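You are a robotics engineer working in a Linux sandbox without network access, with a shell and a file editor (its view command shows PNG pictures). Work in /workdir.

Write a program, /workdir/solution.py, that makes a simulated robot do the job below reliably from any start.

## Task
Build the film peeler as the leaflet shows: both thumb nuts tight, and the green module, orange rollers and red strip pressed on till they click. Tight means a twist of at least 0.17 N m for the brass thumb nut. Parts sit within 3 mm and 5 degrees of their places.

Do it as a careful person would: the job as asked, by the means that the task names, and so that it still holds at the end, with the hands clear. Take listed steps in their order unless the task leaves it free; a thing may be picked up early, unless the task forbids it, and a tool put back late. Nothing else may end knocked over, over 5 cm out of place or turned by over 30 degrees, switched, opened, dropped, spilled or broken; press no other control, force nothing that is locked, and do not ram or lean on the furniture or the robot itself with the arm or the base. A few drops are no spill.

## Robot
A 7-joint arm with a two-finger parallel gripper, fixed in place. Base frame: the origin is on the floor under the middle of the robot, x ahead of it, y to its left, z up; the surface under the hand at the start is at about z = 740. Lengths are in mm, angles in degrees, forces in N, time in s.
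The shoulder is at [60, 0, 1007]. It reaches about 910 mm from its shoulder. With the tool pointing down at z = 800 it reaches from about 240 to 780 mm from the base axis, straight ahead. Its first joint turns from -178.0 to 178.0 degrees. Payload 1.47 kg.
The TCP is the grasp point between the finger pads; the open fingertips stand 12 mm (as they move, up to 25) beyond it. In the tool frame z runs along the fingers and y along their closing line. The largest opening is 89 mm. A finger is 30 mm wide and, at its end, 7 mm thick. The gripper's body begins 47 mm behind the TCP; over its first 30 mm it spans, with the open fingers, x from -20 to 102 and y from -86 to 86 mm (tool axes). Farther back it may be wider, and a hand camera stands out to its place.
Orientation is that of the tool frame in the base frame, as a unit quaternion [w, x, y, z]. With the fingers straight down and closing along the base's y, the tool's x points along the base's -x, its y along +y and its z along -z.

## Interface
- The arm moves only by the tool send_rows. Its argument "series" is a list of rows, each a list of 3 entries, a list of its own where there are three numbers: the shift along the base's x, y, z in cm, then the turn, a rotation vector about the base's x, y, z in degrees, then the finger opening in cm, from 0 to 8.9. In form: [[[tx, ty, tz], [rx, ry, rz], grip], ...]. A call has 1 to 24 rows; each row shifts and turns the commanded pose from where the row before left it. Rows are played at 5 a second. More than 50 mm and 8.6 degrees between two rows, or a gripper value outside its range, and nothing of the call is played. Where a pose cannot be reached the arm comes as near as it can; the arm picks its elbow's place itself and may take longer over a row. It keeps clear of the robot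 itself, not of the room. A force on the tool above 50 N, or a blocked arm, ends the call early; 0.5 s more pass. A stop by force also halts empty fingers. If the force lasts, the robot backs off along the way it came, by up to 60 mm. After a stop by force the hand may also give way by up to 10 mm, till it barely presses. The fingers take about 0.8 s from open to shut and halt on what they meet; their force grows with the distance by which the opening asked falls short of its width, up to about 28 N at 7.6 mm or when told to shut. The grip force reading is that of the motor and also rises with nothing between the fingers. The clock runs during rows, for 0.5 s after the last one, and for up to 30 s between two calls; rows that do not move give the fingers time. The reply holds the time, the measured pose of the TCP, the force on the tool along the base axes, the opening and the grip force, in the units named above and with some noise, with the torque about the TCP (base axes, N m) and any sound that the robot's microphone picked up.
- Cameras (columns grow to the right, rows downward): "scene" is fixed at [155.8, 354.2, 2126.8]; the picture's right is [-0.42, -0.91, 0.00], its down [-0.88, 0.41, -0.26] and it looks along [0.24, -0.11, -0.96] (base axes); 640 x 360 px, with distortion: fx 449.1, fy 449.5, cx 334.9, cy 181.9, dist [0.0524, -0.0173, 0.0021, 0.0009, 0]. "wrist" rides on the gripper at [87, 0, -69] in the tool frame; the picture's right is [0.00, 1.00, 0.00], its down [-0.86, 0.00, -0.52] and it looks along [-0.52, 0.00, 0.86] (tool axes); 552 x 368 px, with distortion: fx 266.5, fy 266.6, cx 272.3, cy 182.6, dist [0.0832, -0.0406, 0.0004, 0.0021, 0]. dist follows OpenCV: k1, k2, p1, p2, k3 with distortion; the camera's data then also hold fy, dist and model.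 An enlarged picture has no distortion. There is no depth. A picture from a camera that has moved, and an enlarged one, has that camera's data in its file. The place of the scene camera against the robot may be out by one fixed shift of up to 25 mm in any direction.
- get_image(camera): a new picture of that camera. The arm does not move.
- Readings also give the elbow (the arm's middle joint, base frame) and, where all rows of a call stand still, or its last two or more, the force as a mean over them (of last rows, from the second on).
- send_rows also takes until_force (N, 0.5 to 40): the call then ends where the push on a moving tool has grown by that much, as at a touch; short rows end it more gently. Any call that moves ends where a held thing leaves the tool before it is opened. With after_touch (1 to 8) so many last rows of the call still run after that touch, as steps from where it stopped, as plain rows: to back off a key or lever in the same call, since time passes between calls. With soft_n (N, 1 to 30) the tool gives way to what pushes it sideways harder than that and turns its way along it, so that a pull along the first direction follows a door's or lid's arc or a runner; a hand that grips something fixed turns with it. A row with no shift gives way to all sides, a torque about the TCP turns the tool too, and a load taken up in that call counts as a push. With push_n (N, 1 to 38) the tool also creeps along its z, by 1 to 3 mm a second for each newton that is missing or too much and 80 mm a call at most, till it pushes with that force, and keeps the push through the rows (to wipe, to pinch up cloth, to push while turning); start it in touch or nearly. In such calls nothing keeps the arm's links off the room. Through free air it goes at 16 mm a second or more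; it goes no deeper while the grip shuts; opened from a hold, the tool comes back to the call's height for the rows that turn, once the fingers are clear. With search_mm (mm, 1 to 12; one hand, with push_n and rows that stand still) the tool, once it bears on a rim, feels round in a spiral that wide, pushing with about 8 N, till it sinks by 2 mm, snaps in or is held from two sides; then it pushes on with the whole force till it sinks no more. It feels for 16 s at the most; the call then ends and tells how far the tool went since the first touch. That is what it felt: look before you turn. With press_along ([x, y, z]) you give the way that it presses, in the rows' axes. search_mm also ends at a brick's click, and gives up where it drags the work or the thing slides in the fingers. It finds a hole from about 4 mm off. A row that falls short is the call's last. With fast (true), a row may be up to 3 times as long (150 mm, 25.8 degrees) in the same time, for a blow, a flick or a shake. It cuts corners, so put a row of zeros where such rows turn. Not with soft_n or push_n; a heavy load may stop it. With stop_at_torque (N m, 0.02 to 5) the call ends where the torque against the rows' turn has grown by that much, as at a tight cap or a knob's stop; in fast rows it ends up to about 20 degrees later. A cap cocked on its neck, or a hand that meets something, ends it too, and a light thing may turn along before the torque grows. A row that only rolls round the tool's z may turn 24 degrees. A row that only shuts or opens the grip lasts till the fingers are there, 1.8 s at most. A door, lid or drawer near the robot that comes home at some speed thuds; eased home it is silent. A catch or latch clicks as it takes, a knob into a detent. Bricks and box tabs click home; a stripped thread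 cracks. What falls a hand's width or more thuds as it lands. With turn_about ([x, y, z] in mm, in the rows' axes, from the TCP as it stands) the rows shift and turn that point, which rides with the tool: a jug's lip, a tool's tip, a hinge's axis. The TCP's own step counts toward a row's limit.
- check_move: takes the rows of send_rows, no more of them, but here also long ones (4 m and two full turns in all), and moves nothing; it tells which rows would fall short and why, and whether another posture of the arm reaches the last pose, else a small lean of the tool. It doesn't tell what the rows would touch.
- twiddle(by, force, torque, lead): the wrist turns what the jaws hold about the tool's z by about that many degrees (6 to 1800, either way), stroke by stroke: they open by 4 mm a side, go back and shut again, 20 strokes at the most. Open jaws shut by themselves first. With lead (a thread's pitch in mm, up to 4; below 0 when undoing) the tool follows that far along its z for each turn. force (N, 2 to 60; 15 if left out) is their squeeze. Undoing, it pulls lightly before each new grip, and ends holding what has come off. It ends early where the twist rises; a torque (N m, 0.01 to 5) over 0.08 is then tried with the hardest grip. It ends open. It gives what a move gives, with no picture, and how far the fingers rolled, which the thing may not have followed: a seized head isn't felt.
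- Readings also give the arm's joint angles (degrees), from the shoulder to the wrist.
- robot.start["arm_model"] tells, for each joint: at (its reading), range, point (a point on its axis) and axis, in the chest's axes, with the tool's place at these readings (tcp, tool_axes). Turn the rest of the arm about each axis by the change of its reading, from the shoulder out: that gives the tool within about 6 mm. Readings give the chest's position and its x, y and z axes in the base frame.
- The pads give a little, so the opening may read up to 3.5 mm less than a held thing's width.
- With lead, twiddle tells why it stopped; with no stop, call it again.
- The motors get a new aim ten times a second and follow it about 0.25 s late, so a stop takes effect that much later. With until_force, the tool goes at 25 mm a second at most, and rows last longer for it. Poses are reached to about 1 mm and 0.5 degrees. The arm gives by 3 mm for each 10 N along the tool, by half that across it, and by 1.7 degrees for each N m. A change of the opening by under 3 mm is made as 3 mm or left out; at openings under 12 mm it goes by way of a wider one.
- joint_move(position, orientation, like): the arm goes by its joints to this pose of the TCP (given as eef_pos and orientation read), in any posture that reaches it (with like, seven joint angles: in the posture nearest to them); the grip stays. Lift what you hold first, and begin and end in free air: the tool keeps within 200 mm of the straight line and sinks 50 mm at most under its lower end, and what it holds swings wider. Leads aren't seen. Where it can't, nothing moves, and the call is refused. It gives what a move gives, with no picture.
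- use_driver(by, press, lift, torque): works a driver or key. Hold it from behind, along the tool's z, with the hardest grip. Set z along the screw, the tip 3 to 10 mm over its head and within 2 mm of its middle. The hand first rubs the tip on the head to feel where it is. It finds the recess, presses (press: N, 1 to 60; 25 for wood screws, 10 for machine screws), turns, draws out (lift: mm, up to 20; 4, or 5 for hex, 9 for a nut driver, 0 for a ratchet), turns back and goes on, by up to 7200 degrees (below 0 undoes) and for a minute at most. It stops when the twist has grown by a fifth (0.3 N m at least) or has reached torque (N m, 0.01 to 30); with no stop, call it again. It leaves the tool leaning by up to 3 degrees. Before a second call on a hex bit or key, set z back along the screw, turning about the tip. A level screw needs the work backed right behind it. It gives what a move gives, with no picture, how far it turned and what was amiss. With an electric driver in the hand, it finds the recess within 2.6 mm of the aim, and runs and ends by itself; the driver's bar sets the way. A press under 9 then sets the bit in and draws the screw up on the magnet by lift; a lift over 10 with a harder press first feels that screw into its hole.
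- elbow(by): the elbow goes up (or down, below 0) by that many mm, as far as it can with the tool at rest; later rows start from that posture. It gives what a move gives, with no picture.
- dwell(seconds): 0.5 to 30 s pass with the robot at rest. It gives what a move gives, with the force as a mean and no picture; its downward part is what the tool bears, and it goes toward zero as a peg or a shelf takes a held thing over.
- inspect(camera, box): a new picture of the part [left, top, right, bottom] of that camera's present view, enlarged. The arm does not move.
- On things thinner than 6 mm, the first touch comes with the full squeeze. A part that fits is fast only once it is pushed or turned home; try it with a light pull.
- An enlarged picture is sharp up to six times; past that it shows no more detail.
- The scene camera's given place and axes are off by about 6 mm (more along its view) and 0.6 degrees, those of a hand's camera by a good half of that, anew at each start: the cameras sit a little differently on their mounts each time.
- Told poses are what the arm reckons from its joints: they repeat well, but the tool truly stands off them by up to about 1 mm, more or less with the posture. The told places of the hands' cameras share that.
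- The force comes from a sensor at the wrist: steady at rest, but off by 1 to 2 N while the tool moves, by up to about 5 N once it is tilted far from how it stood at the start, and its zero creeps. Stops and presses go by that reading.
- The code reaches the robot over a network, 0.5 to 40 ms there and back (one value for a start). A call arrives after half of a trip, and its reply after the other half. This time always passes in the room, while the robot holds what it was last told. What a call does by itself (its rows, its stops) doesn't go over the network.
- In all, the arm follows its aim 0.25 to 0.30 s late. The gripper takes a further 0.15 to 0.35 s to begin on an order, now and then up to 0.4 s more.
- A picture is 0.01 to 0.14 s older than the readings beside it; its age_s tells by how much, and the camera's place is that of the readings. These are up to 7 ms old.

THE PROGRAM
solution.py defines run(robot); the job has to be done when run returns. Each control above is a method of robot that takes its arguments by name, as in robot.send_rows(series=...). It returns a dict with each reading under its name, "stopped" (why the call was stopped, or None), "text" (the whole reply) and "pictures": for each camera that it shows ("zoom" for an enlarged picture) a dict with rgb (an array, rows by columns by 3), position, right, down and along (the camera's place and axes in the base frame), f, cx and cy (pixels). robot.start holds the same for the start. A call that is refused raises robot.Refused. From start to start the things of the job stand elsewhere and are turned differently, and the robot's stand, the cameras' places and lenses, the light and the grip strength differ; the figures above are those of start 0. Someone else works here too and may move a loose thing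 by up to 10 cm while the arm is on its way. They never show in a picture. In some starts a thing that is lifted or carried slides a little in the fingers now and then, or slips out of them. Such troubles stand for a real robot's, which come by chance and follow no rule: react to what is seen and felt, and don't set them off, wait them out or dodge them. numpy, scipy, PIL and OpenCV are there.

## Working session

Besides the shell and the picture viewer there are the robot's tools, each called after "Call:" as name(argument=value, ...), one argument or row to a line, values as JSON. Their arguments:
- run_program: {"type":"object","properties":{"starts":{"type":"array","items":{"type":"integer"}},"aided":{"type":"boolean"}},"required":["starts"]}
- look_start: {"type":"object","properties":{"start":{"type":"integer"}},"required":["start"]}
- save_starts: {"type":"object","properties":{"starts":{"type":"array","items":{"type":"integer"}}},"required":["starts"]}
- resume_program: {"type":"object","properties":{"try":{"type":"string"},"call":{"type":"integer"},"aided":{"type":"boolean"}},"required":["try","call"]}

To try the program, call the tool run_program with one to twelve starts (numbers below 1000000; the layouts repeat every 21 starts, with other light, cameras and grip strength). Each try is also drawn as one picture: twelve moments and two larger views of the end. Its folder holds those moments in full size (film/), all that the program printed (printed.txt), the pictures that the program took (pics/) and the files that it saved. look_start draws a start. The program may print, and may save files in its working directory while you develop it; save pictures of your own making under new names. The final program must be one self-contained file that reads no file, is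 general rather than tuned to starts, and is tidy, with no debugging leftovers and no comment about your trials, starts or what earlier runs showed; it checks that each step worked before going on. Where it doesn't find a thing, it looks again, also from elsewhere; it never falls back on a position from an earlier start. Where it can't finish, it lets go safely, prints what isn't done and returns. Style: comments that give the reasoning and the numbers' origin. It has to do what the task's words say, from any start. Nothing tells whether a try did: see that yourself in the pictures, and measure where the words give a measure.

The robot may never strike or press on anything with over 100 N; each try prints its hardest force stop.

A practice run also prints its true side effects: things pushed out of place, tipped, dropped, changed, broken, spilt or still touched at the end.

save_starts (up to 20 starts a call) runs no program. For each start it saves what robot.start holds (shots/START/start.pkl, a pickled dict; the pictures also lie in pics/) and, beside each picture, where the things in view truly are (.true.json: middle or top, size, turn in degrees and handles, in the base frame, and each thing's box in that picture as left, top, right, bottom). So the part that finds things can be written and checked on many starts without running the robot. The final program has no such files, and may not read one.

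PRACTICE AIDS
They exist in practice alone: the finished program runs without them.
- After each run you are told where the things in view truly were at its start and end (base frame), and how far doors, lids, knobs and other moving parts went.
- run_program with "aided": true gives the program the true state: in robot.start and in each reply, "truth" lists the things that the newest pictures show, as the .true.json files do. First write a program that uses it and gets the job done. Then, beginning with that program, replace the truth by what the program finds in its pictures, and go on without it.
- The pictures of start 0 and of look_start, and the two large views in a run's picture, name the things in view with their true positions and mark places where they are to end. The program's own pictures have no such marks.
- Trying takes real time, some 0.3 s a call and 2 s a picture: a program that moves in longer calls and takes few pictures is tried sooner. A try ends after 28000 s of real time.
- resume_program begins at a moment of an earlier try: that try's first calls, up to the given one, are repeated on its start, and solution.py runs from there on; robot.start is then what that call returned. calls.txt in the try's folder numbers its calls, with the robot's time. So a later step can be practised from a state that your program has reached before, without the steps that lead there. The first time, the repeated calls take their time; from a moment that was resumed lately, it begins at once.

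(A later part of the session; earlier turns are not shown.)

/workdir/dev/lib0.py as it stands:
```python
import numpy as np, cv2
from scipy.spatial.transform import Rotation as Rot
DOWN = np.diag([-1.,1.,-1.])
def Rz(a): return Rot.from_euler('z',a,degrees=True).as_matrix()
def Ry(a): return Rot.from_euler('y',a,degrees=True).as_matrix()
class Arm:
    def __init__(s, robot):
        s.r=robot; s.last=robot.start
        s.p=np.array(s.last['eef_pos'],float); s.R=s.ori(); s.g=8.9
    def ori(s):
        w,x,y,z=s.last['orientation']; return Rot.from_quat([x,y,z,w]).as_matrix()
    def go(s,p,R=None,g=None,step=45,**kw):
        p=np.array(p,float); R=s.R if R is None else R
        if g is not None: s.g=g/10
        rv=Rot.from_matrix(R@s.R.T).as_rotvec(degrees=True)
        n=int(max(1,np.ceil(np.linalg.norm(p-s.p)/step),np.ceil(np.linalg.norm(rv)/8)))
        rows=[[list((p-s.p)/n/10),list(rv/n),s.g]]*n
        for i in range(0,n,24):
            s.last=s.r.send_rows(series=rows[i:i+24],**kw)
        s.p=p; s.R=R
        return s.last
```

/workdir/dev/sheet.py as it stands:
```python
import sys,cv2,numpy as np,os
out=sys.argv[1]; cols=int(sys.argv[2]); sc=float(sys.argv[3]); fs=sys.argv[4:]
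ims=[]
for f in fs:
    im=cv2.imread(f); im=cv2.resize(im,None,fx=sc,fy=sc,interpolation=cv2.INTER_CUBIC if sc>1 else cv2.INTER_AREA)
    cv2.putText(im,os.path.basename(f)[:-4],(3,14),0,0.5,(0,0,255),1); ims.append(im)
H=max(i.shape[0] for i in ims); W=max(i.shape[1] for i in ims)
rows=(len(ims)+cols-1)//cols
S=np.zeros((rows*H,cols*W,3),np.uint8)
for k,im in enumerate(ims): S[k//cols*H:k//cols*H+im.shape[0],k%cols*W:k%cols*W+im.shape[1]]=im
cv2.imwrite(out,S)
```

View /workdir/pics/s.png

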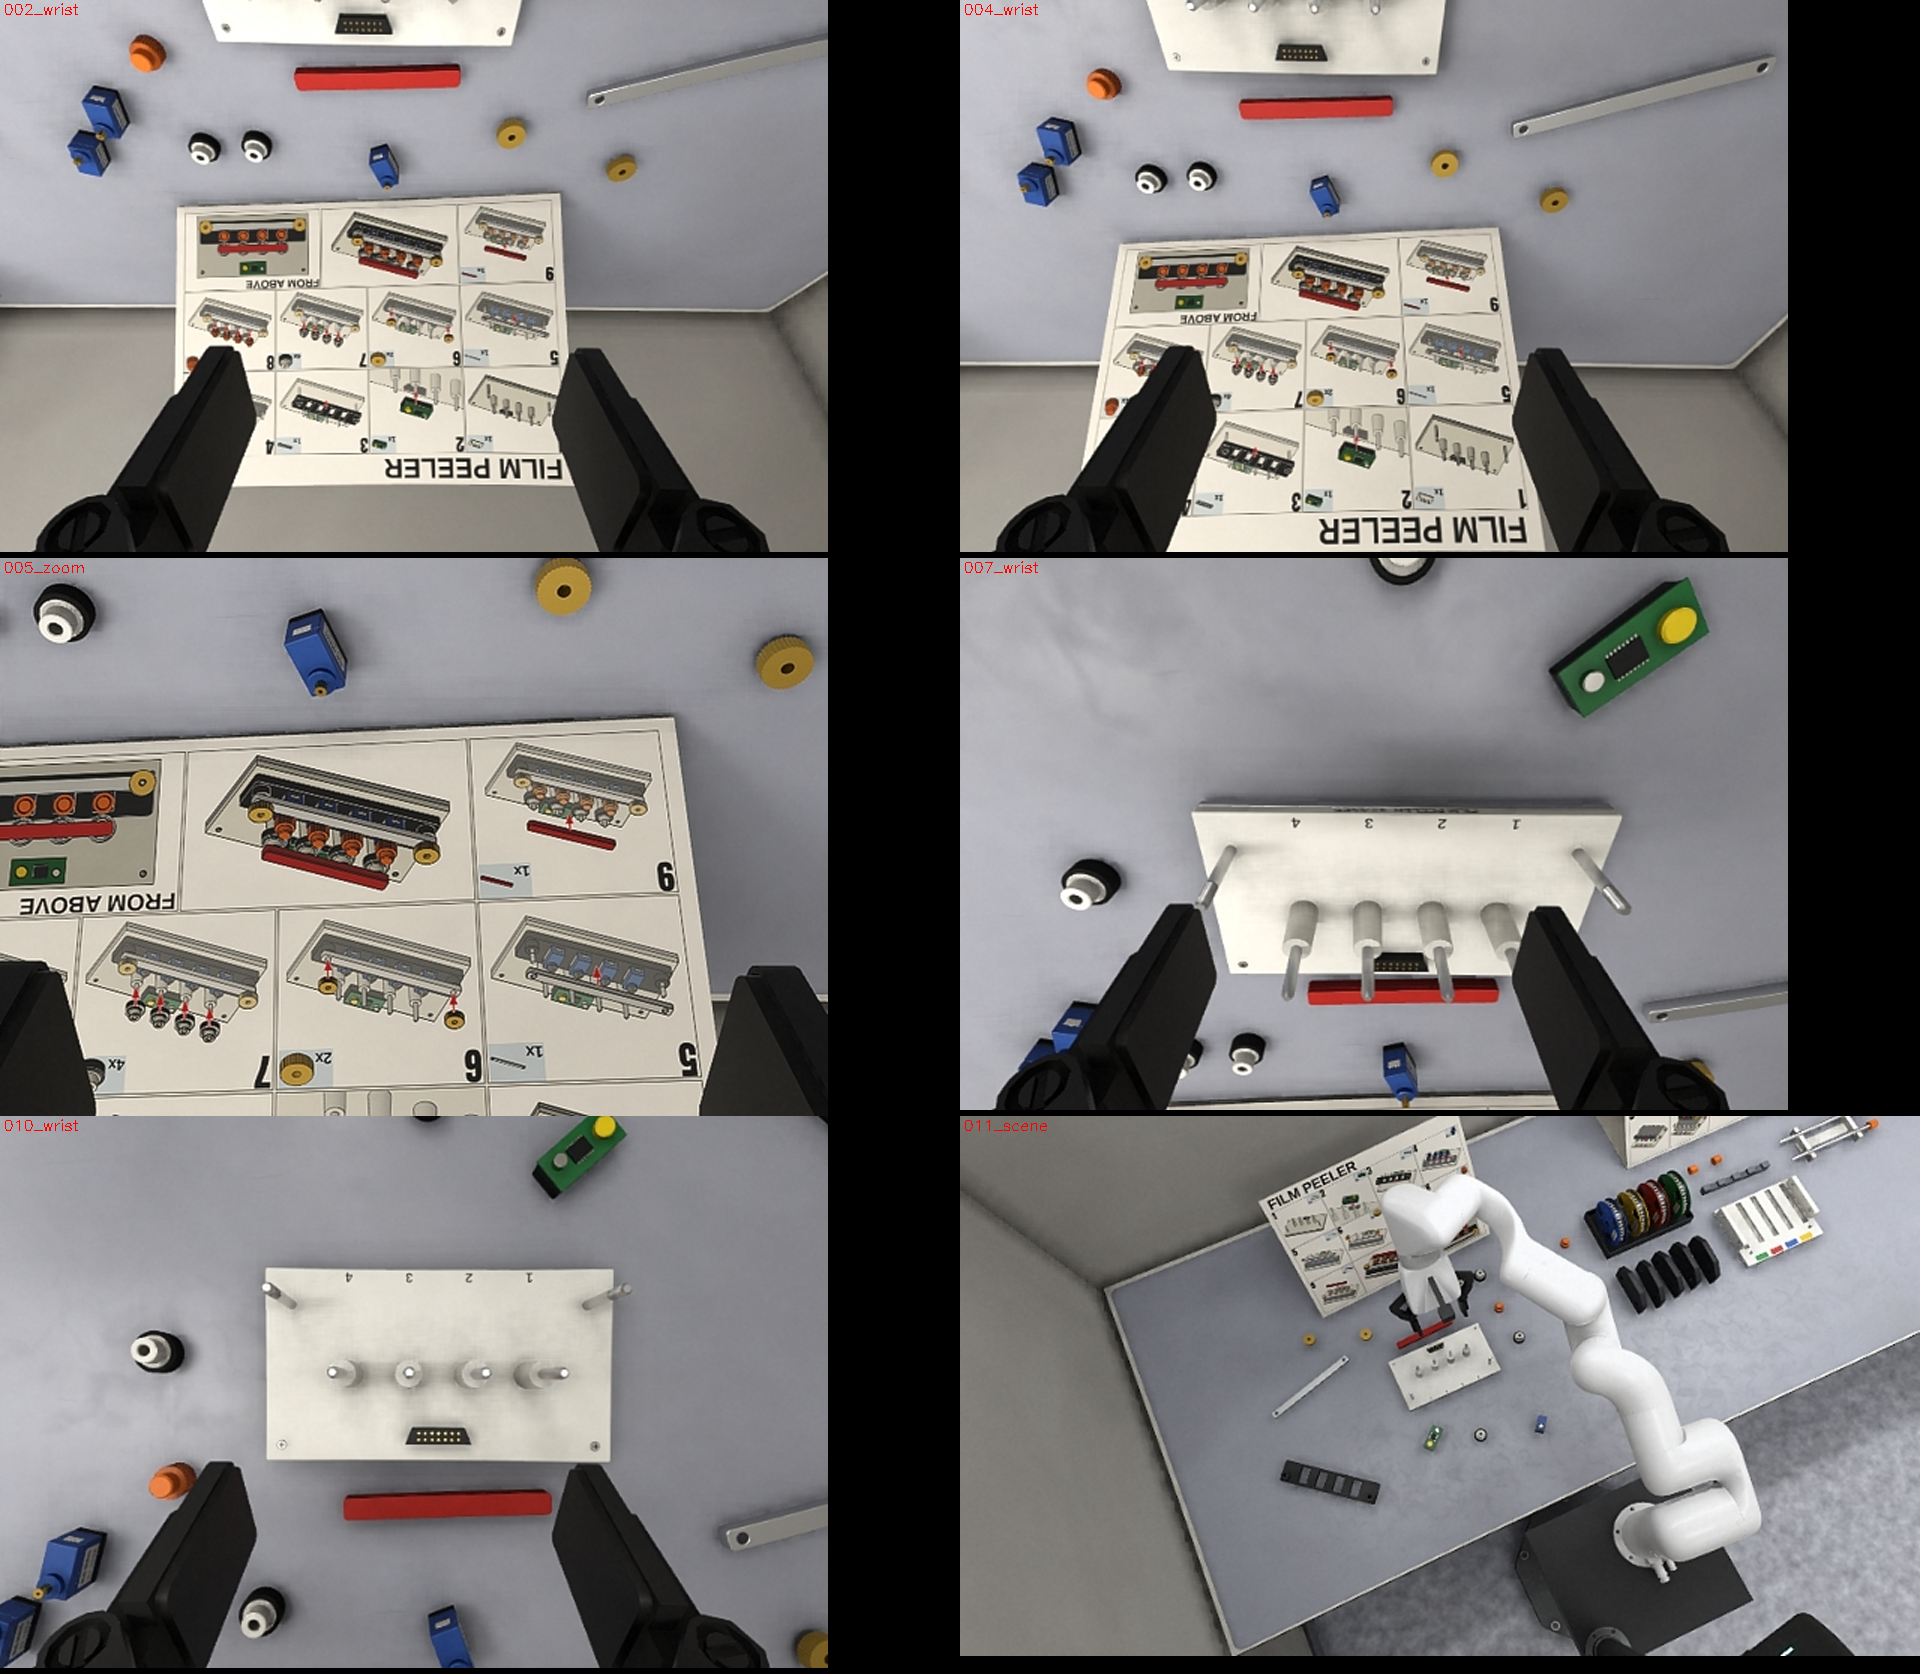

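```bash
cd /workdir && cat dev/lib0.py > solution.py; cat >> solution.py <<'EOF'
def proj(pic,P):
    d=np.array(P,float)-pic['position']
    z=d@pic['along']; x=d@pic['right']/z; y=d@pic['down']/z
    k=pic.get('dist',np.zeros(5)); r2=x*x+y*y; s=1+k[0]*r2+k[1]*r2*r2
    return np.array([pic['cx']+pic['f']*x*s,pic['cy']+pic['f']*y*s])
def zoom(robot,P,w=92):
    pic=robot.get_image(camera='wrist')['pictures']['wrist']
    u,v=proj(pic,P); h=w*2/3
    return robot.inspect(camera='wrist',box=[int(u-w/2),int(v-h/2),int(u+w/2),int(v+h/2)])
def run(robot):
    a=Arm(robot)
    r=a.go([640,255,1040],Ry(-40)@DOWN)
    r=robot.get_image(camera='wrist')
    for y in (20,90,160):
        for x in (110,190,270,350):
            robot.inspect(camera='wrist',box=[x,y,x+110,y+80])
    import json
    print(json.dumps(r['truth']))
EOF
```

```text
(no output)
```

Call:
run_program(
  starts=[0],
  aided=true,
)

```text
start 0: the program ran to its end; ended at 2 s after 14 calls; force stops 0; side effects: none; picture: runs/004_start0/film.png
truly, at the start (base frame, mm): servo frame middle [422.0, 535.0, 752.0], turned -129.0 degrees; clamp bar middle [629.0, 497.0, 744.0], turned -74.0 degrees; blue servo middle [720.0, 229.0, 757.0], turned -69.0 degrees; black pinch roller middle [707.0, 61.0, 750.0], turned 150.0 degrees; blue servo middle [712.0, -44.0, 757.0], turned 73.0 degrees; black pinch roller middle [539.0, 45.0, 750.0], turned -130.0 degrees; blue servo middle [346.0, 89.0, 757.0], turned 51.0 degrees; black pinch roller middle [380.0, 213.0, 750.0], turned 133.0 degrees; blue servo middle [668.0, -2.0, 757.0], turned -103.0 degrees; black pinch roller middle [703.0, 110.0, 750.0], turned -103.0 degrees; brass thumb nut middle [685.0, 345.0, 747.0], turned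 33.0 degrees; brass thumb nut middle [726.0, 461.0, 747.0], turned 7.0 degrees; orange drive roller middle [697.0, -146.0, 750.0], turned -162.0 degrees; orange drive roller middle [620.0, 55.0, 750.0], turned -133.0 degrees; orange drive roller middle [495.0, -87.0, 750.0], turned 37.0 degrees; orange drive roller middle [307.0, -81.0, 750.0], turned -50.0 degrees
truly, at the end (base frame, mm): servo frame middle [422.0, 535.0, 752.0], turned -129.0 degrees; clamp bar middle [629.0, 497.0, 744.0], turned -74.0 degrees; blue servo middle [720.0, 229.0, 757.0], turned -69.0 degrees; blue servo middle [712.0, -44.0, 757.0], turned 73.0 degrees; black pinch roller middle [539.0, 45.0, 750.0], turned -130.0 degrees; blue servo middle [346.0, 89.0, 757.0], turned 51.0 degrees; black pinch roller middle [380.0, 213.0, 750.0], turned 133.0 degrees; brass thumb nut middle [685.0, 345.0, 747.0], turned 33.0 degrees; brass thumb nut middle [726.0, 461.0, 747.0], turned 7.0 degrees; orange drive roller middle [697.0, -146.0, 750.0], turned -162.0 degrees; orange drive roller middle [307.0, -81.0, 750.0], turned -50.0 degrees; red keeper strip middle [636.0, 227.0, 745.0], turned -88.0 degrees; green driver module middle [416.0, 305.0, 749.0], turned 131.0 degrees; peeler base middle [547.0, 220.0, 776.0], turned -90.0 degrees; leaflet middle [872.0, 212.0, 873.0], turned -86.0 degrees
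[{"name": "servo frame", "centre": [422.0, 535.0, 752.0], "size": [202.0, 44.0, 24.0], "yaw": -129.0, "tilt": 0, "foot_top_z": [740.0, 764.0]}, {"name": "clamp bar", "centre": [629.0, 497.0, 744.0], "size": [198.0, 14.0, 8.0], "yaw": -74.0, "tilt": 0, "foot_top_z": [740.0, 748.0]}, {"name": "blue servo", "centre": [720.0, 229.0, 757.0], "size": [18.0, 32.0, 34.0], "yaw": -69.0, "tilt": 0, "foot_top_z": [740.0, 774.0]}, {"name": "black pinch roller", "centre": [707.0, 61.0, 750.0], "size": [26.0, 26.0, 21.0], "yaw": 150.0, "tilt": 0, "foot_top_z": [740.0, 761.0]}, {"name": "blue servo", "centre": [712.0, -44.0, 757.0], "size": [18.0, 32.0, 34.0], "yaw": 73.0, "tilt": 0, "foot_top_z": [740.0, 774.0]}, {"name": "blue servo", "centre": [346.0, 89.0, 757.0], "size": [18.0, 32.0, 34.0], "yaw": 51.0, "tilt": 0, "foot_top_z": [740.0, 774.0]}, {"name": "black pinch roller", "centre": [380.0, 213.0, 750.0], "size": [26.0, 26.0, 21.0], "yaw": 133.0, "tilt": 0, "foot_top_z": [740.0, 761.0]}, {"name": "blue servo", "centre": [668.0, -2.0, 757.0], "size": [18.0, 32.0, 34.0], "yaw": -103.0, "tilt": 0, "foot_top_z": [740.0, 774.0]}, {"name": "black pinch roller", "centre": [703.0, 110.0, 750.0], "size": [26.0, 26.0, 21.0], "yaw": -103.0, "tilt": 0, "foot_top_z": [740.0, 761.0]}, {"name": "brass thumb nut", "centre": [685.0, 345.0, 747.0], "size": [25.0, 25.0, 14.0], "yaw": 33.0, "tilt": 0, "foot_top_z": [740.0, 754.0]}, {"name": "brass thumb nut", "centre": [726.0, 461.0, 747.0], "size": [25.0, 25.0, 14.0], "yaw": 7.0, "tilt": 0, "foot_top_z": [740.0, 754.0]}, {"name": "orange drive roller", "centre": [697.0, -146.0, 750.0], "size": [21.0, 21.0, 21.0], "yaw": -162.0, "tilt": 0, "foot_top_z": [740.0, 761.0]}, {"name": "orange drive roller", "centre": [620.0, 55.0, 750.0], "size": [21.0,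 21.0, 21.0], "yaw": -133.0, "tilt": 0, "foot_top_z": [740.0, 761.0]}, {"name": "orange drive roller", "centre": [495.0, -87.0, 750.0], "size": [21.0, 21.0, 21.0], "yaw": 37.0, "tilt": 0, "foot_top_z": [740.0, 761.0]}, {"name": "orange drive roller", "centre": [307.0, -81.0, 750.0], "size": [21.0, 21.0, 21.0], "yaw": -50.0, "tilt": 0, "foot_top_z": [740.0, 761.0]}, {"name": "red keeper strip", "centre": [636.0, 227.0, 745.0], "size": [132.0, 14.0, 10.0], "yaw": -88.0, "tilt": 0, "foot_top_z": [740.0, 750.0]}]
```

```bash
cd /workdir/runs/004_start0/pics; ls; python3 - <<'EOF'
import cv2,glob,numpy as np
fs=sorted(glob.glob('*zoom.png'))
ims=[cv2.imread(f)[::-1,::-1] for f in fs][::-1]
print([i.shape for i in ims])
ims=[cv2.resize(i,(506,368)) for i in ims]
cv2.imwrite('/workdir/pics/s.png',np.vstack([np.hstack(ims[r*4:r*4+4]) for r in range(3)]))
EOF
```

```text
000_scene.json
000_scene.png
000_wrist.json
000_wrist.png
002_wrist.json
002_wrist.png
003_zoom.json
003_zoom.png
004_zoom.json
004_zoom.png
005_zoom.json
005_zoom.png
006_zoom.json
006_zoom.png
007_zoom.json
007_zoom.png
008_zoom.json
008_zoom.png
009_zoom.json
009_zoom.png
010_zoom.json
010_zoom.png
011_zoom.json
011_zoom.png
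012_zoom.json
012_zoom.png
013_zoom.json
013_zoom.png
014_zoom.json
014_zoom.png
[(372, 552, 3), (372, 552, 3), (372, 552, 3), (372, 552, 3), (372, 552, 3), (372, 552, 3), (372, 552, 3), (372, 552, 3), (372, 552, 3), (372, 552, 3), (372, 552, 3), (372, 552, 3)]
```

View /workdir/pics/s.png

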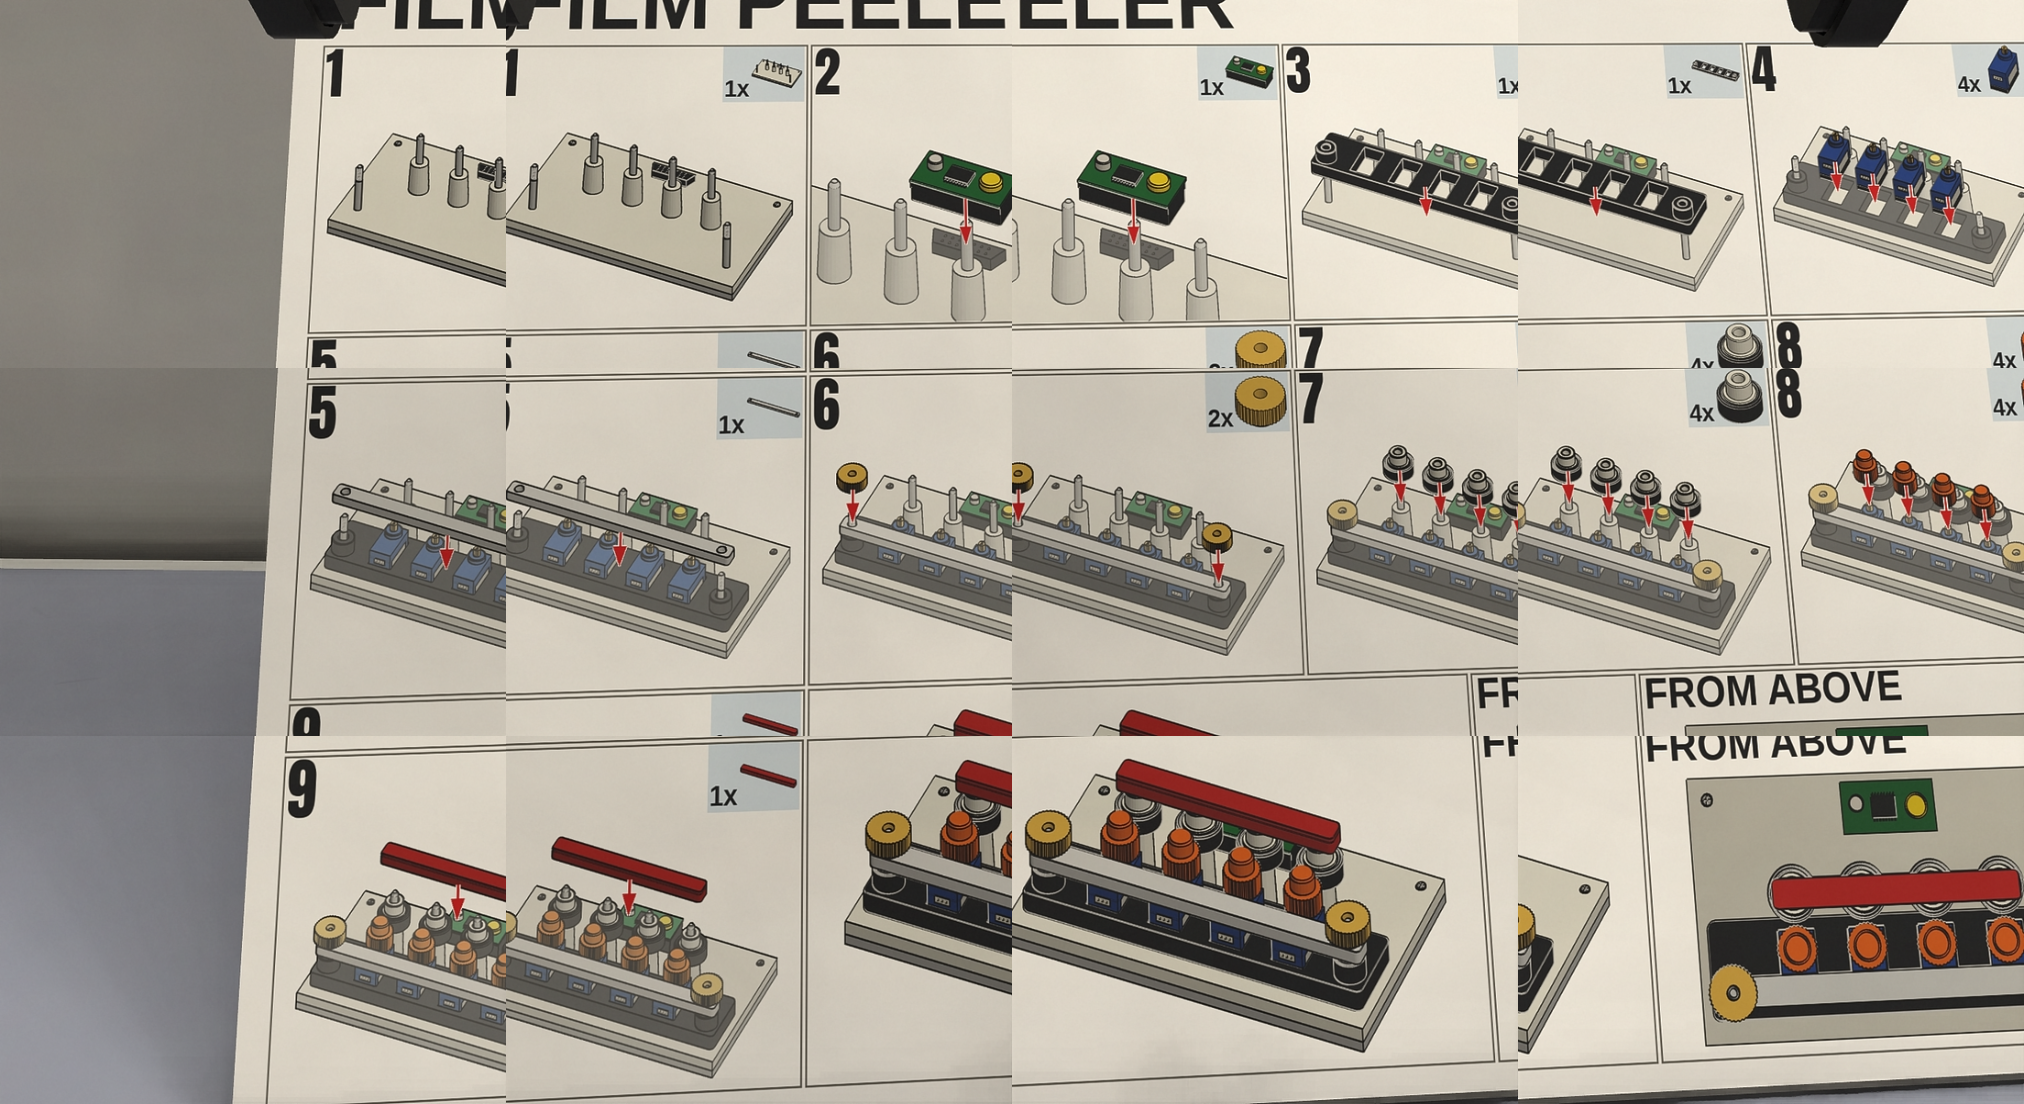

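```bash
cd /workdir && cat >> dev/lib0.py <<'EOF'
def proj(pic,P):
    d=np.array(P,float)-pic['position']
    z=d@pic['along']; x=d@pic['right']/z; y=d@pic['down']/z
    k=pic.get('dist',np.zeros(5)); r2=x*x+y*y; s=1+k[0]*r2+k[1]*r2*r2
    return np.array([pic['cx']+pic['f']*x*s,pic['cy']+pic['f']*y*s])
def zoom(robot,pic,P,w=92):
    u,v=proj(pic,P); h=w*2/3
    return robot.inspect(camera='wrist',box=[int(u-w/2),int(v-h/2),int(u+w/2),int(v+h/2)])
CAM=np.array([87,0,-69.]); AL=np.array([-0.5168,0,0.8561])
def view(a,P,d,yaw,tilt):
    "camera at distance d from P, looking at it; tilt = the view's angle from vertical"
    R=Rz(yaw)@Ry(31.1-tilt)@DOWN
    return a.go(np.array(P)-R@(CAM+AL*d),R)
EOF
cat dev/lib0.py > solution.py; cat >> solution.py <<'EOF'
def run(robot):
    a=Arm(robot)
    def shot(P,d,yaw,tilt,w=None):
        r=view(a,P,d,yaw,tilt)
        print(P,yaw,tilt,r['eef_pos'],r['joint angles'],r["joints allow a turn about the tool's z of"],r['stopped'])
        r=robot.get_image(camera='wrist')
        for t in r['truth']:
            if t['name'] in('peeler base','green driver module','leaflet'): seen[t['name']]=t
        if w: zoom(robot,r['pictures']['wrist'],P,w)
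    seen={}
    B=[547,220,770]
    shot(B,220,0,0,300)
    shot(B,220,0,31,300)
    shot(B,220,0,50,300)
    shot(B,220,60,31,300)
    shot(B,220,-60,31,300)
    M=[416,305,750]
    shot(M,190,0,0,120)
    shot(M,190,-60,50,120)
    F=[422,535,752]
    shot(F,220,-39,0,300)
    shot(F,220,-39,45,300)
    shot([629,497,744],220,0,0,300)
    shot([685,345,747],190,0,45,92)
    shot([636,227,745],220,0,5,200)
    shot([539,45,750],190,0,0,92)
    shot([539,45,750],190,0,55,92)
    shot([495,-87,750],190,0,0,92)
    shot([495,-87,750],190,0,55,92)
    shot([346,89,757],190,-39,0,92)
    shot([346,89,757],190,-39,40,92)
    shot([346,89,757],190,-129,50,92)
    print(seen)
EOF
```

```text
(no output)
```

Call:
run_program(
  starts=[0],
  aided=true,
)

```text
start 0: the program crashed; ended at 20 s after 30 calls; force stops 0; side effects: none; picture: runs/005_start0/film.png
truly, at the start (base frame, mm): servo frame middle [422.0, 535.0, 752.0], turned -129.0 degrees; clamp bar middle [629.0, 497.0, 744.0], turned -74.0 degrees; blue servo middle [720.0, 229.0, 757.0], turned -69.0 degrees; black pinch roller middle [707.0, 61.0, 750.0], turned 150.0 degrees; blue servo middle [712.0, -44.0, 757.0], turned 73.0 degrees; black pinch roller middle [539.0, 45.0, 750.0], turned -130.0 degrees; blue servo middle [346.0, 89.0, 757.0], turned 51.0 degrees; black pinch roller middle [380.0, 213.0, 750.0], turned 133.0 degrees; blue servo middle [668.0, -2.0, 757.0], turned -103.0 degrees; black pinch roller middle [703.0, 110.0, 750.0], turned -103.0 degrees; brass thumb nut middle [685.0, 345.0, 747.0], turned 33.0 degrees; brass thumb nut middle [726.0, 461.0, 747.0], turned 7.0 degrees; orange drive roller middle [697.0, -146.0, 750.0], turned -162.0 degrees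; orange drive roller middle [620.0, 55.0, 750.0], turned -133.0 degrees; orange drive roller middle [495.0, -87.0, 750.0], turned 37.0 degrees; orange drive roller middle [307.0, -81.0, 750.0], turned -50.0 degrees
truly, at the end (base frame, mm): servo frame middle [422.0, 535.0, 752.0], turned -129.0 degrees; clamp bar middle [629.0, 497.0, 744.0], turned -74.0 degrees; blue servo middle [720.0, 229.0, 757.0], turned -69.0 degrees; black pinch roller middle [707.0, 61.0, 750.0], turned 150.0 degrees; blue servo middle [712.0, -44.0, 757.0], turned 73.0 degrees; blue servo middle [346.0, 89.0, 757.0], turned 51.0 degrees; black pinch roller middle [380.0, 213.0, 750.0], turned 133.0 degrees; blue servo middle [668.0, -2.0, 757.0], turned -103.0 degrees; black pinch roller middle [703.0, 110.0, 750.0], turned -103.0 degrees; brass thumb nut middle [726.0, 461.0, 747.0], turned 7.0 degrees; orange drive roller middle [697.0, -146.0, 750.0], turned -162.0 degrees; orange drive roller middle [620.0, 55.0, 750.0], turned -133.0 degrees; orange drive roller middle [495.0, -87.0, 750.0], turned 37.0 degrees; red keeper strip middle [636.0, 227.0, 745.0], turned -88.0 degrees; green driver module middle [416.0, 305.0, 749.0], turned 131.0 degrees; peeler base middle [547.0, 220.0, 776.0], turned -90.0 degrees
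[547, 220, 770] 0 0 [586.0, 220.4, 885.2] [175.2, -72.1, -107.2, 43.0, -45.5, 116.4, -139.0] [310.0, -40.0] None
[547, 220, 770] 0 31 [520.6, 219.4, 889.0] [137.4, -56.8, -91.2, 110.1, -58.6, 78.2, -116.2] [320.0, -60.0] None
[547, 220, 770] 0 50 [483.4, 219.9, 874.0] [124.9, -50.1, -85.5, 132.8, -76.4, 62.6, -99.0] [360.0, -70.0] None
[547, 220, 770] 60 31 [534.3, 196.7, 888.9] [135.5, -68.4, -84.8, 108.6, -67.9, 87.6, -175.5] [360.0, 0.0] None
[547, 220, 770] -60 31 [533.8, 242.7, 889.0] [143.7, -53.2, -96.6, 105.4, -55.2, 75.6, -57.6] [250.0, -120.0] None
[416, 305, 750] 0 0 [454.6, 304.6, 836.4] [160.5, -74.4, -97.3, 86.8, -45.7, 96.9, -114.5] [310.0, -70.0] None
[416, 305, 750] -60 50 [395.8, 339.7, 835.1] [170.0, -45.1, -105.3, 114.3, -60.7, 78.9, -28.4] [200.0, -150.0] None
[422, 535, 752] -39 0 [443.6, 483.8, 863.1] [175.5, -79.4, -91.3, 82.1, -57.6, 79.4, -62.5] [230.0, -110.0] None
[422, 535, 752] -39 45 [443.4, 483.7, 863.3] [175.3, -77.8, -92.7, 82.8, -56.5, 78.1, -62.2] [230.0, -110.0] None
[629, 497, 744] 0 0 [444.4, 483.7, 863.5] [175.4, -78.9, -91.7, 82.4, -57.5, 78.9, -62.3] [230.0, -110.0] None
Traceback (most recent call last):
  File "solution.py", line 57, in run
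    shot([629,497,744],220,0,0,300)
    ~~~~^^^^^^^^^^^^^^^^^^^^^^^^^^^
  File "solution.py", line 43, in shot
    if w: zoom(robot,r['pictures']['wrist'],P,w)
          ~~~~^^^^^^^^^^^^^^^^^^^^^^^^^^^^^^^^^^
  File "solution.py", line 29, in zoom
    return robot.inspect(camera='wrist',box=[int(u-w/2),int(v-h/2),int(u+w/2),int(v+h/2)])
           ~~~~~~~~~~~~~^^^^^^^^^^^^^^^^^^^^^^^^^^^^^^^^^^^^^^^^^^^^^^^^^^^^^^^^^^^^^^^^^^
Refused: 581 is not a number from 0 to 552
```

```bash
cd /workdir/runs/005_start0/pics; ls *zoom.png; python3 /workdir/dev/sheet.py /workdir/pics/s.png 3 1.15 $(ls *zoom.png | head -9); cat 003_zoom.json; grep -h -A3 -o '"name": "peeler base.*' *.json | head
```

```text
003_zoom.png
006_zoom.png
009_zoom.png
013_zoom.png
016_zoom.png
020_zoom.png
023_zoom.png
026_zoom.png
030_zoom.png
{"position": [547.9, 220.5, 987.8], "right": [0.0018, 1.0, 0.0033], "down": [1.0, -0.0018, -0.0003], "along": [-0.0003, 0.0033, -1.0], "f": 500.9, "cx": 281.0, "cy": 189.1, "age_s": 0.035}
```

View /workdir/pics/s.png

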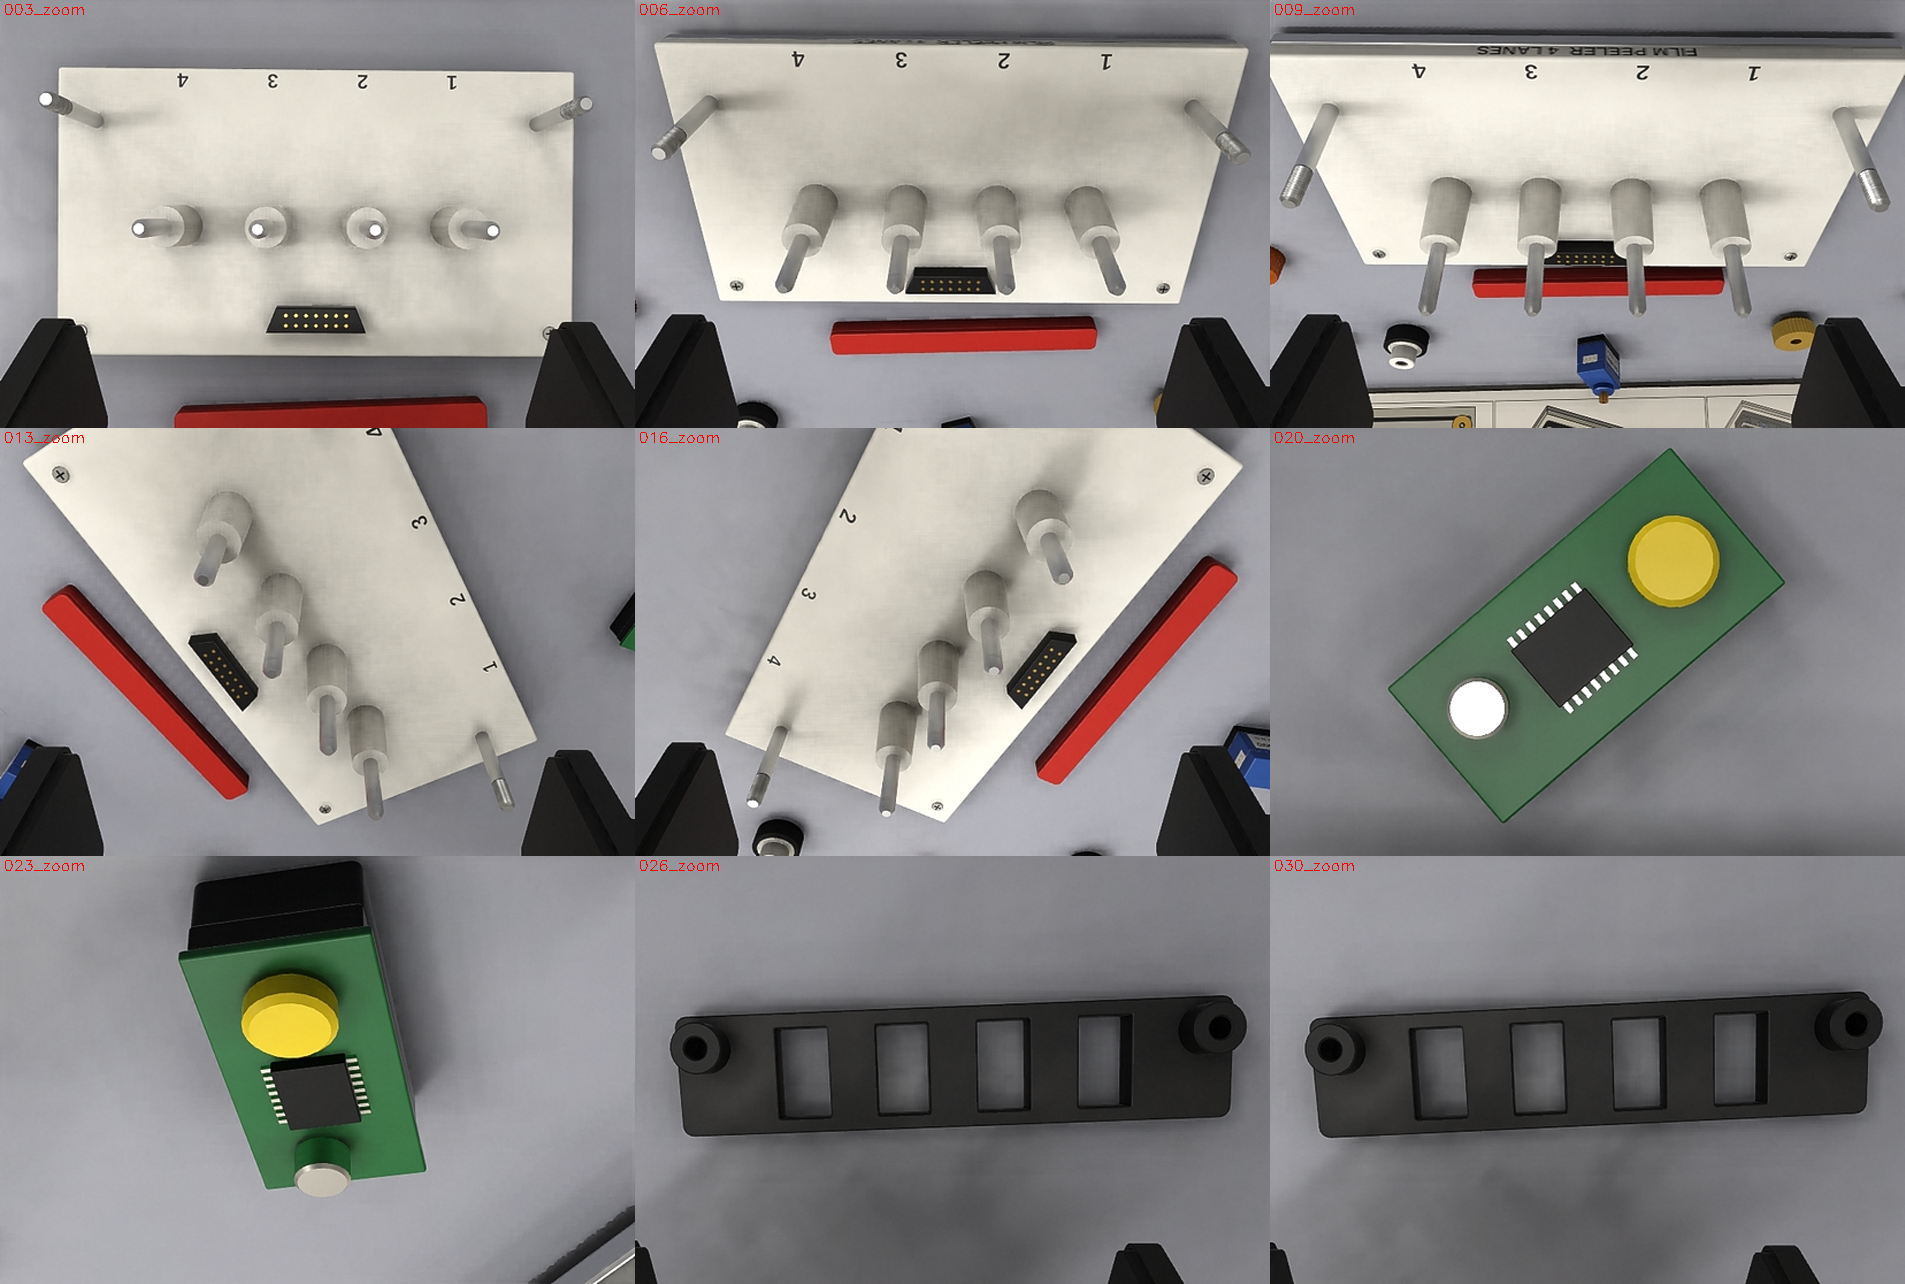

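View /workdir/runs/005_start0/film.png

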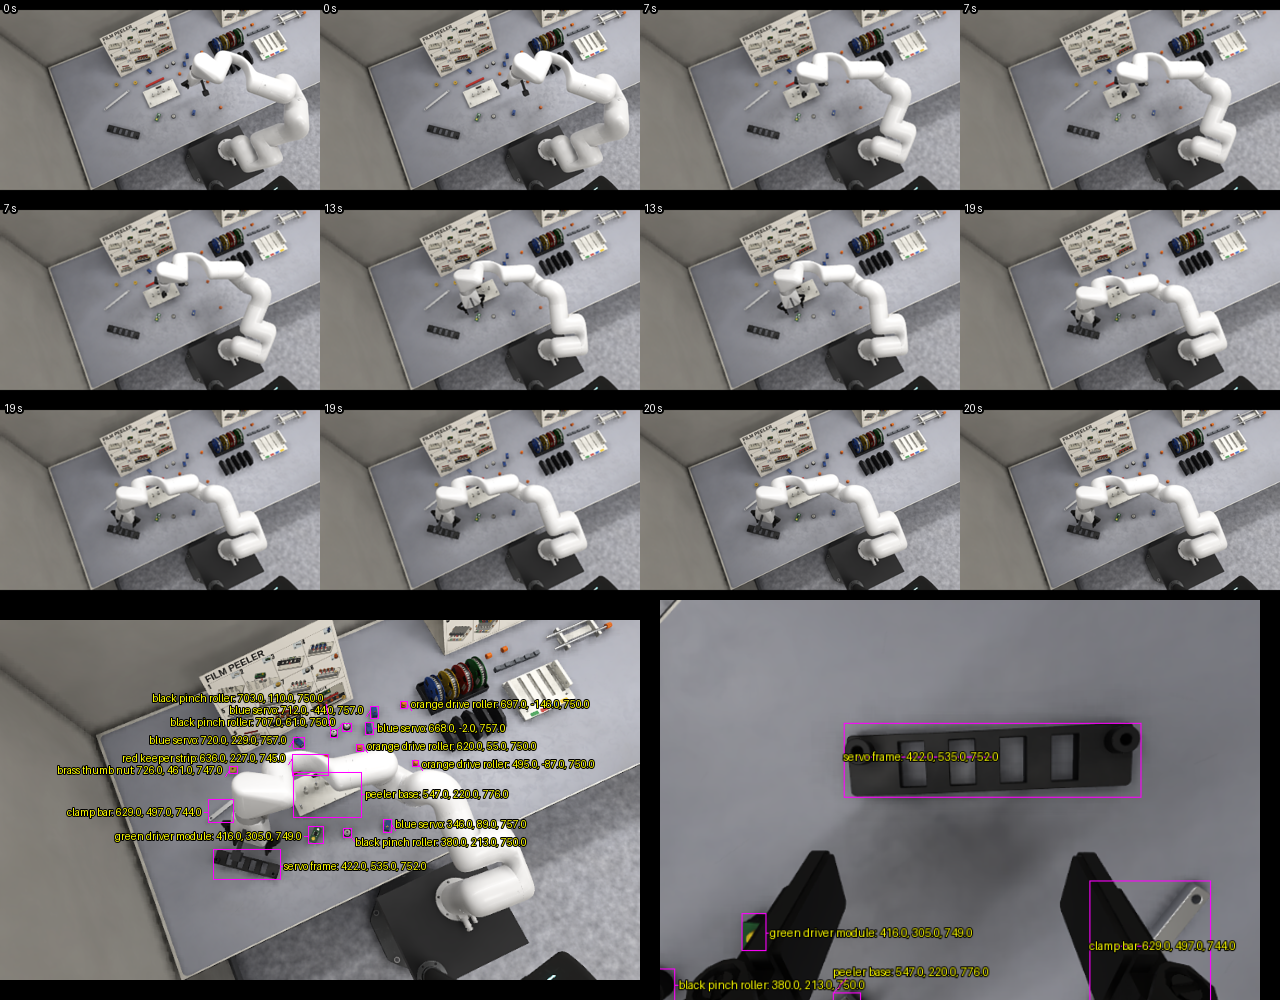

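```bash
cd /workdir && cat > dev/stats.py <<'EOF'
import json,pickle,numpy as np,cv2
from collections import defaultdict
A=defaultdict(list)
im=np.full((800,1200,3),255,np.uint8)
col={'servo frame':(0,0,0),'clamp bar':(128,128,128),'blue servo':(255,0,0),'black pinch roller':(80,80,0),'brass thumb nut':(0,200,200),'orange drive roller':(0,128,255),'red keeper strip':(0,0,255),'green driver module':(0,180,0)}
for s in range(20):
    seen={}
    for c in ['scene','wrist']:
        for t in json.load(open(f'shots/{s}/pics/000_{c}.true.json'))['things']:
            seen[(t['name'],tuple(t['centre']))]=t
    d=pickle.load(open(f'shots/{s}/start.pkl','rb'))
    print(s,d['eef_pos'],d['joint angles'],d['chest position'],d['pictures']['scene']['position'],d['pictures']['wrist']['f'],d['pictures']['wrist']['rgb'].shape,[t['foot_top_z'][0] for t in seen.values()][0])
    for t in seen.values():
        A[t['name']].append(t['centre']+[t['yaw']])
        x,y=t['centre'][:2]
        r=((800-y,950-x),(t['size'][0],t['size'][1]),-t['yaw']-90)
        cv2.polylines(im,[cv2.boxPoints(r).astype(int)],True,col.get(t['name'],(255,0,255)),1)
for k,v in A.items():
    v=np.array(v); print(k,len(v),v.min(0),v.max(0),np.hypot(v[:,0]-60,v[:,1]).min().round(),np.hypot(v[:,0]-60,v[:,1]).max().round())
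for x in range(200,1000,100): cv2.putText(im,str(x),(0,950-x),0,.5,(0,0,0))
for y in range(-300,800,100): cv2.putText(im,str(y),(800-y,790),0,.5,(0,0,0))
cv2.imwrite('pics/s.png',im)
EOF
python3 dev/stats.py
```

```text
0 [453.4, 54.2, 1006.3] [87.2, -42.2, -61.5, 123.7, -36.7, 81.7, -140.4] [-0.2, 0.1, 1006.7] [ 155.8  354.2 2126.8] 266.5 (368, 552, 3) 740.0
1 [443.4, 129.5, 1019.9] [93.6, -34.4, -59.9, 121.0, -29.9, 79.7, -135.5] [0.2, 0.2, 1007.0] [ 317.2 -518.8 1394.5] 266.5 (368, 552, 3) 740.0
2 [453.9, -93.0, 990.2] [-100.5, -50.6, 65.4, 123.5, 44.8, 85.3, 128.9] [-0.1, -0.2, 1006.8] [  -5.1  698.4 1544.8] 266.5 (368, 552, 3) 740.0
3 [448.1, -115.4, 1011.0] [-102.0, -47.0, 63.5, 121.0, 40.8, 85.8, 128.3] [0.0, -0.0, 1007.1] [ 384.7  -10.8 1799.3] 266.5 (368, 552, 3) 740.0
4 [359.0, 98.8, 1090.8] [68.8, -40.9, -33.4, 124.4, -21.1, 91.3, -138.3] [-0.1, -0.1, 1007.0] [ 345.5  147.  1789.3] 266.5 (368, 552, 3) 740.0
5 [434.2, 85.3, 1051.8] [87.2, -40.3, -54.4, 119.7, -31.8, 87.0, -137.9] [0.0, 0.1, 1007.2] [ 312.    50.6 1784.8] 266.5 (368, 552, 3) 740.0
6 [423.1, 178.8, 1064.9] [70.8, -19.0, -37.8, 115.6, -11.7, 79.8, -143.3] [0.1, -0.1, 1006.9] [ 294.9  570.5 1851.5] 266.5 (368, 552, 3) 740.0
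7 [378.6, 100.6, 1066.5] [65.7, -36.6, -34.8, 126.3, -20.0, 85.4, -141.8] [-0.0, 0.1, 1007.0] [  29.7 -128.1 2091.8] 266.5 (368, 552, 3) 740.0
8 [387.0, -24.0, 1090.8] [-84.9, -56.5, 45.3, 120.2, 37.5, 103.2, 134.2] [-0.0, 0.1, 1007.0] [ 191.3   32.6 2165.8] 266.5 (368, 552, 3) 740.0
9 [464.7, -255.4, 1086.6] [-31.4, 0.2, -0.9, 97.1, 0.0, 82.8, 147.7] [-0.0, -0.1, 1007.0] [ 243.5  223.2 1744.9] 266.5 (368, 552, 3) 740.0
10 [412.2, 39.8, 1031.6] [80.0, -48.8, -51.7, 127.1, -36.2, 88.5, -138.8] [0.0, -0.0, 1006.9] [ 301.7 -142.9 1861.1] 266.5 (368, 552, 3) 740.0
11 [429.5, -300.1, 1053.9] [-37.9, -0.8, -1.2, 103.5, -0.1, 77.2, 140.9] [-0.1, -0.1, 1007.1] [ 293.5  166.2 1783.1] 266.5 (368, 552, 3) 740.0
12 [477.1, 129.0, 1046.8] [97.1, -27.1, -65.8, 111.7, -25.0, 81.0, -142.1] [0.0, 0.0, 1006.8] [ 310.2   13.7 1819.7] 266.5 (368, 552, 3) 740.0
13 [444.9, 114.2, 986.1] [93.5, -37.8, -63.1, 126.0, -34.2, 76.1, -134.6] [0.1, -0.1, 1007.0] [ 362.1  293.3 1757. ] 266.5 (368, 552, 3) 740.0
14 [402.6, 236.8, 1089.3] [44.4, -12.2, -8.7, 109.7, -1.6, 82.3, -143.8] [0.2, -0.1, 1007.0] [ 420.2 -528.8 1525.5] 266.5 (368, 552, 3) 740.0
15 [467.0, -258.9, 1021.9] [-31.3, 0.8, -1.2, 107.0, 0.0, 72.2, 147.5] [-0.2, 0.1, 1006.9] [ 311.    67.6 1829.7] 266.5 (368, 552, 3) 740.0
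16 [339.7, -356.4, 1049.1] [-50.8, -5.2, -1.1, 109.2, -0.1, 75.9, 128.2] [-0.1, 0.1, 1007.0] [ 260.6  -47.8 1854.2] 266.5 (368, 552, 3) 740.0
17 [373.3, 382.0, 1072.4] [49.7, 2.9, 1.0, 96.2, -0.1, 80.9, -129.3] [-0.2, -0.1, 1007.0] [ 389.8  212.2 1828.8] 266.5 (368, 552, 3) 740.0
18 [455.4, -83.8, 1067.8] [-97.6, -44.0, 59.4, 112.8, 36.7, 92.8, 135.0] [-0.1, -0.0, 1007.0] [ 306.6  187.1 1807.2] 266.5 (368, 552, 3) 740.0
19 [404.5, 225.5, 1042.8] [48.3, -13.6, -13.4, 118.3, -3.4, 74.8, -144.0] [0.1, -0.0, 1007.0] [ 142.5 -210.5 2151.2] 266.5 (368, 552, 3) 740.0
servo frame 20 [ 339.  118.  752. -178.] [783. 572. 752. 180.] 483.0 814.0
clamp bar 20 [ 368.  106.  744. -108.] [772. 659. 744.  91.] 449.0 852.0
blue servo 80 [ 334. -510.  757. -178.] [804. 329. 757. 179.] 281.0 824.0
black pinch roller 80 [ 299. -519.  750. -175.] [781. 388. 750. 174.] 241.0 822.0
brass thumb nut 40 [ 323.  -65.  747. -179.] [832. 616. 747. 165.] 310.0 867.0
orange drive roller 80 [ 307. -546.  750. -172.] [886. 325. 750. 180.] 260.0 830.0
```

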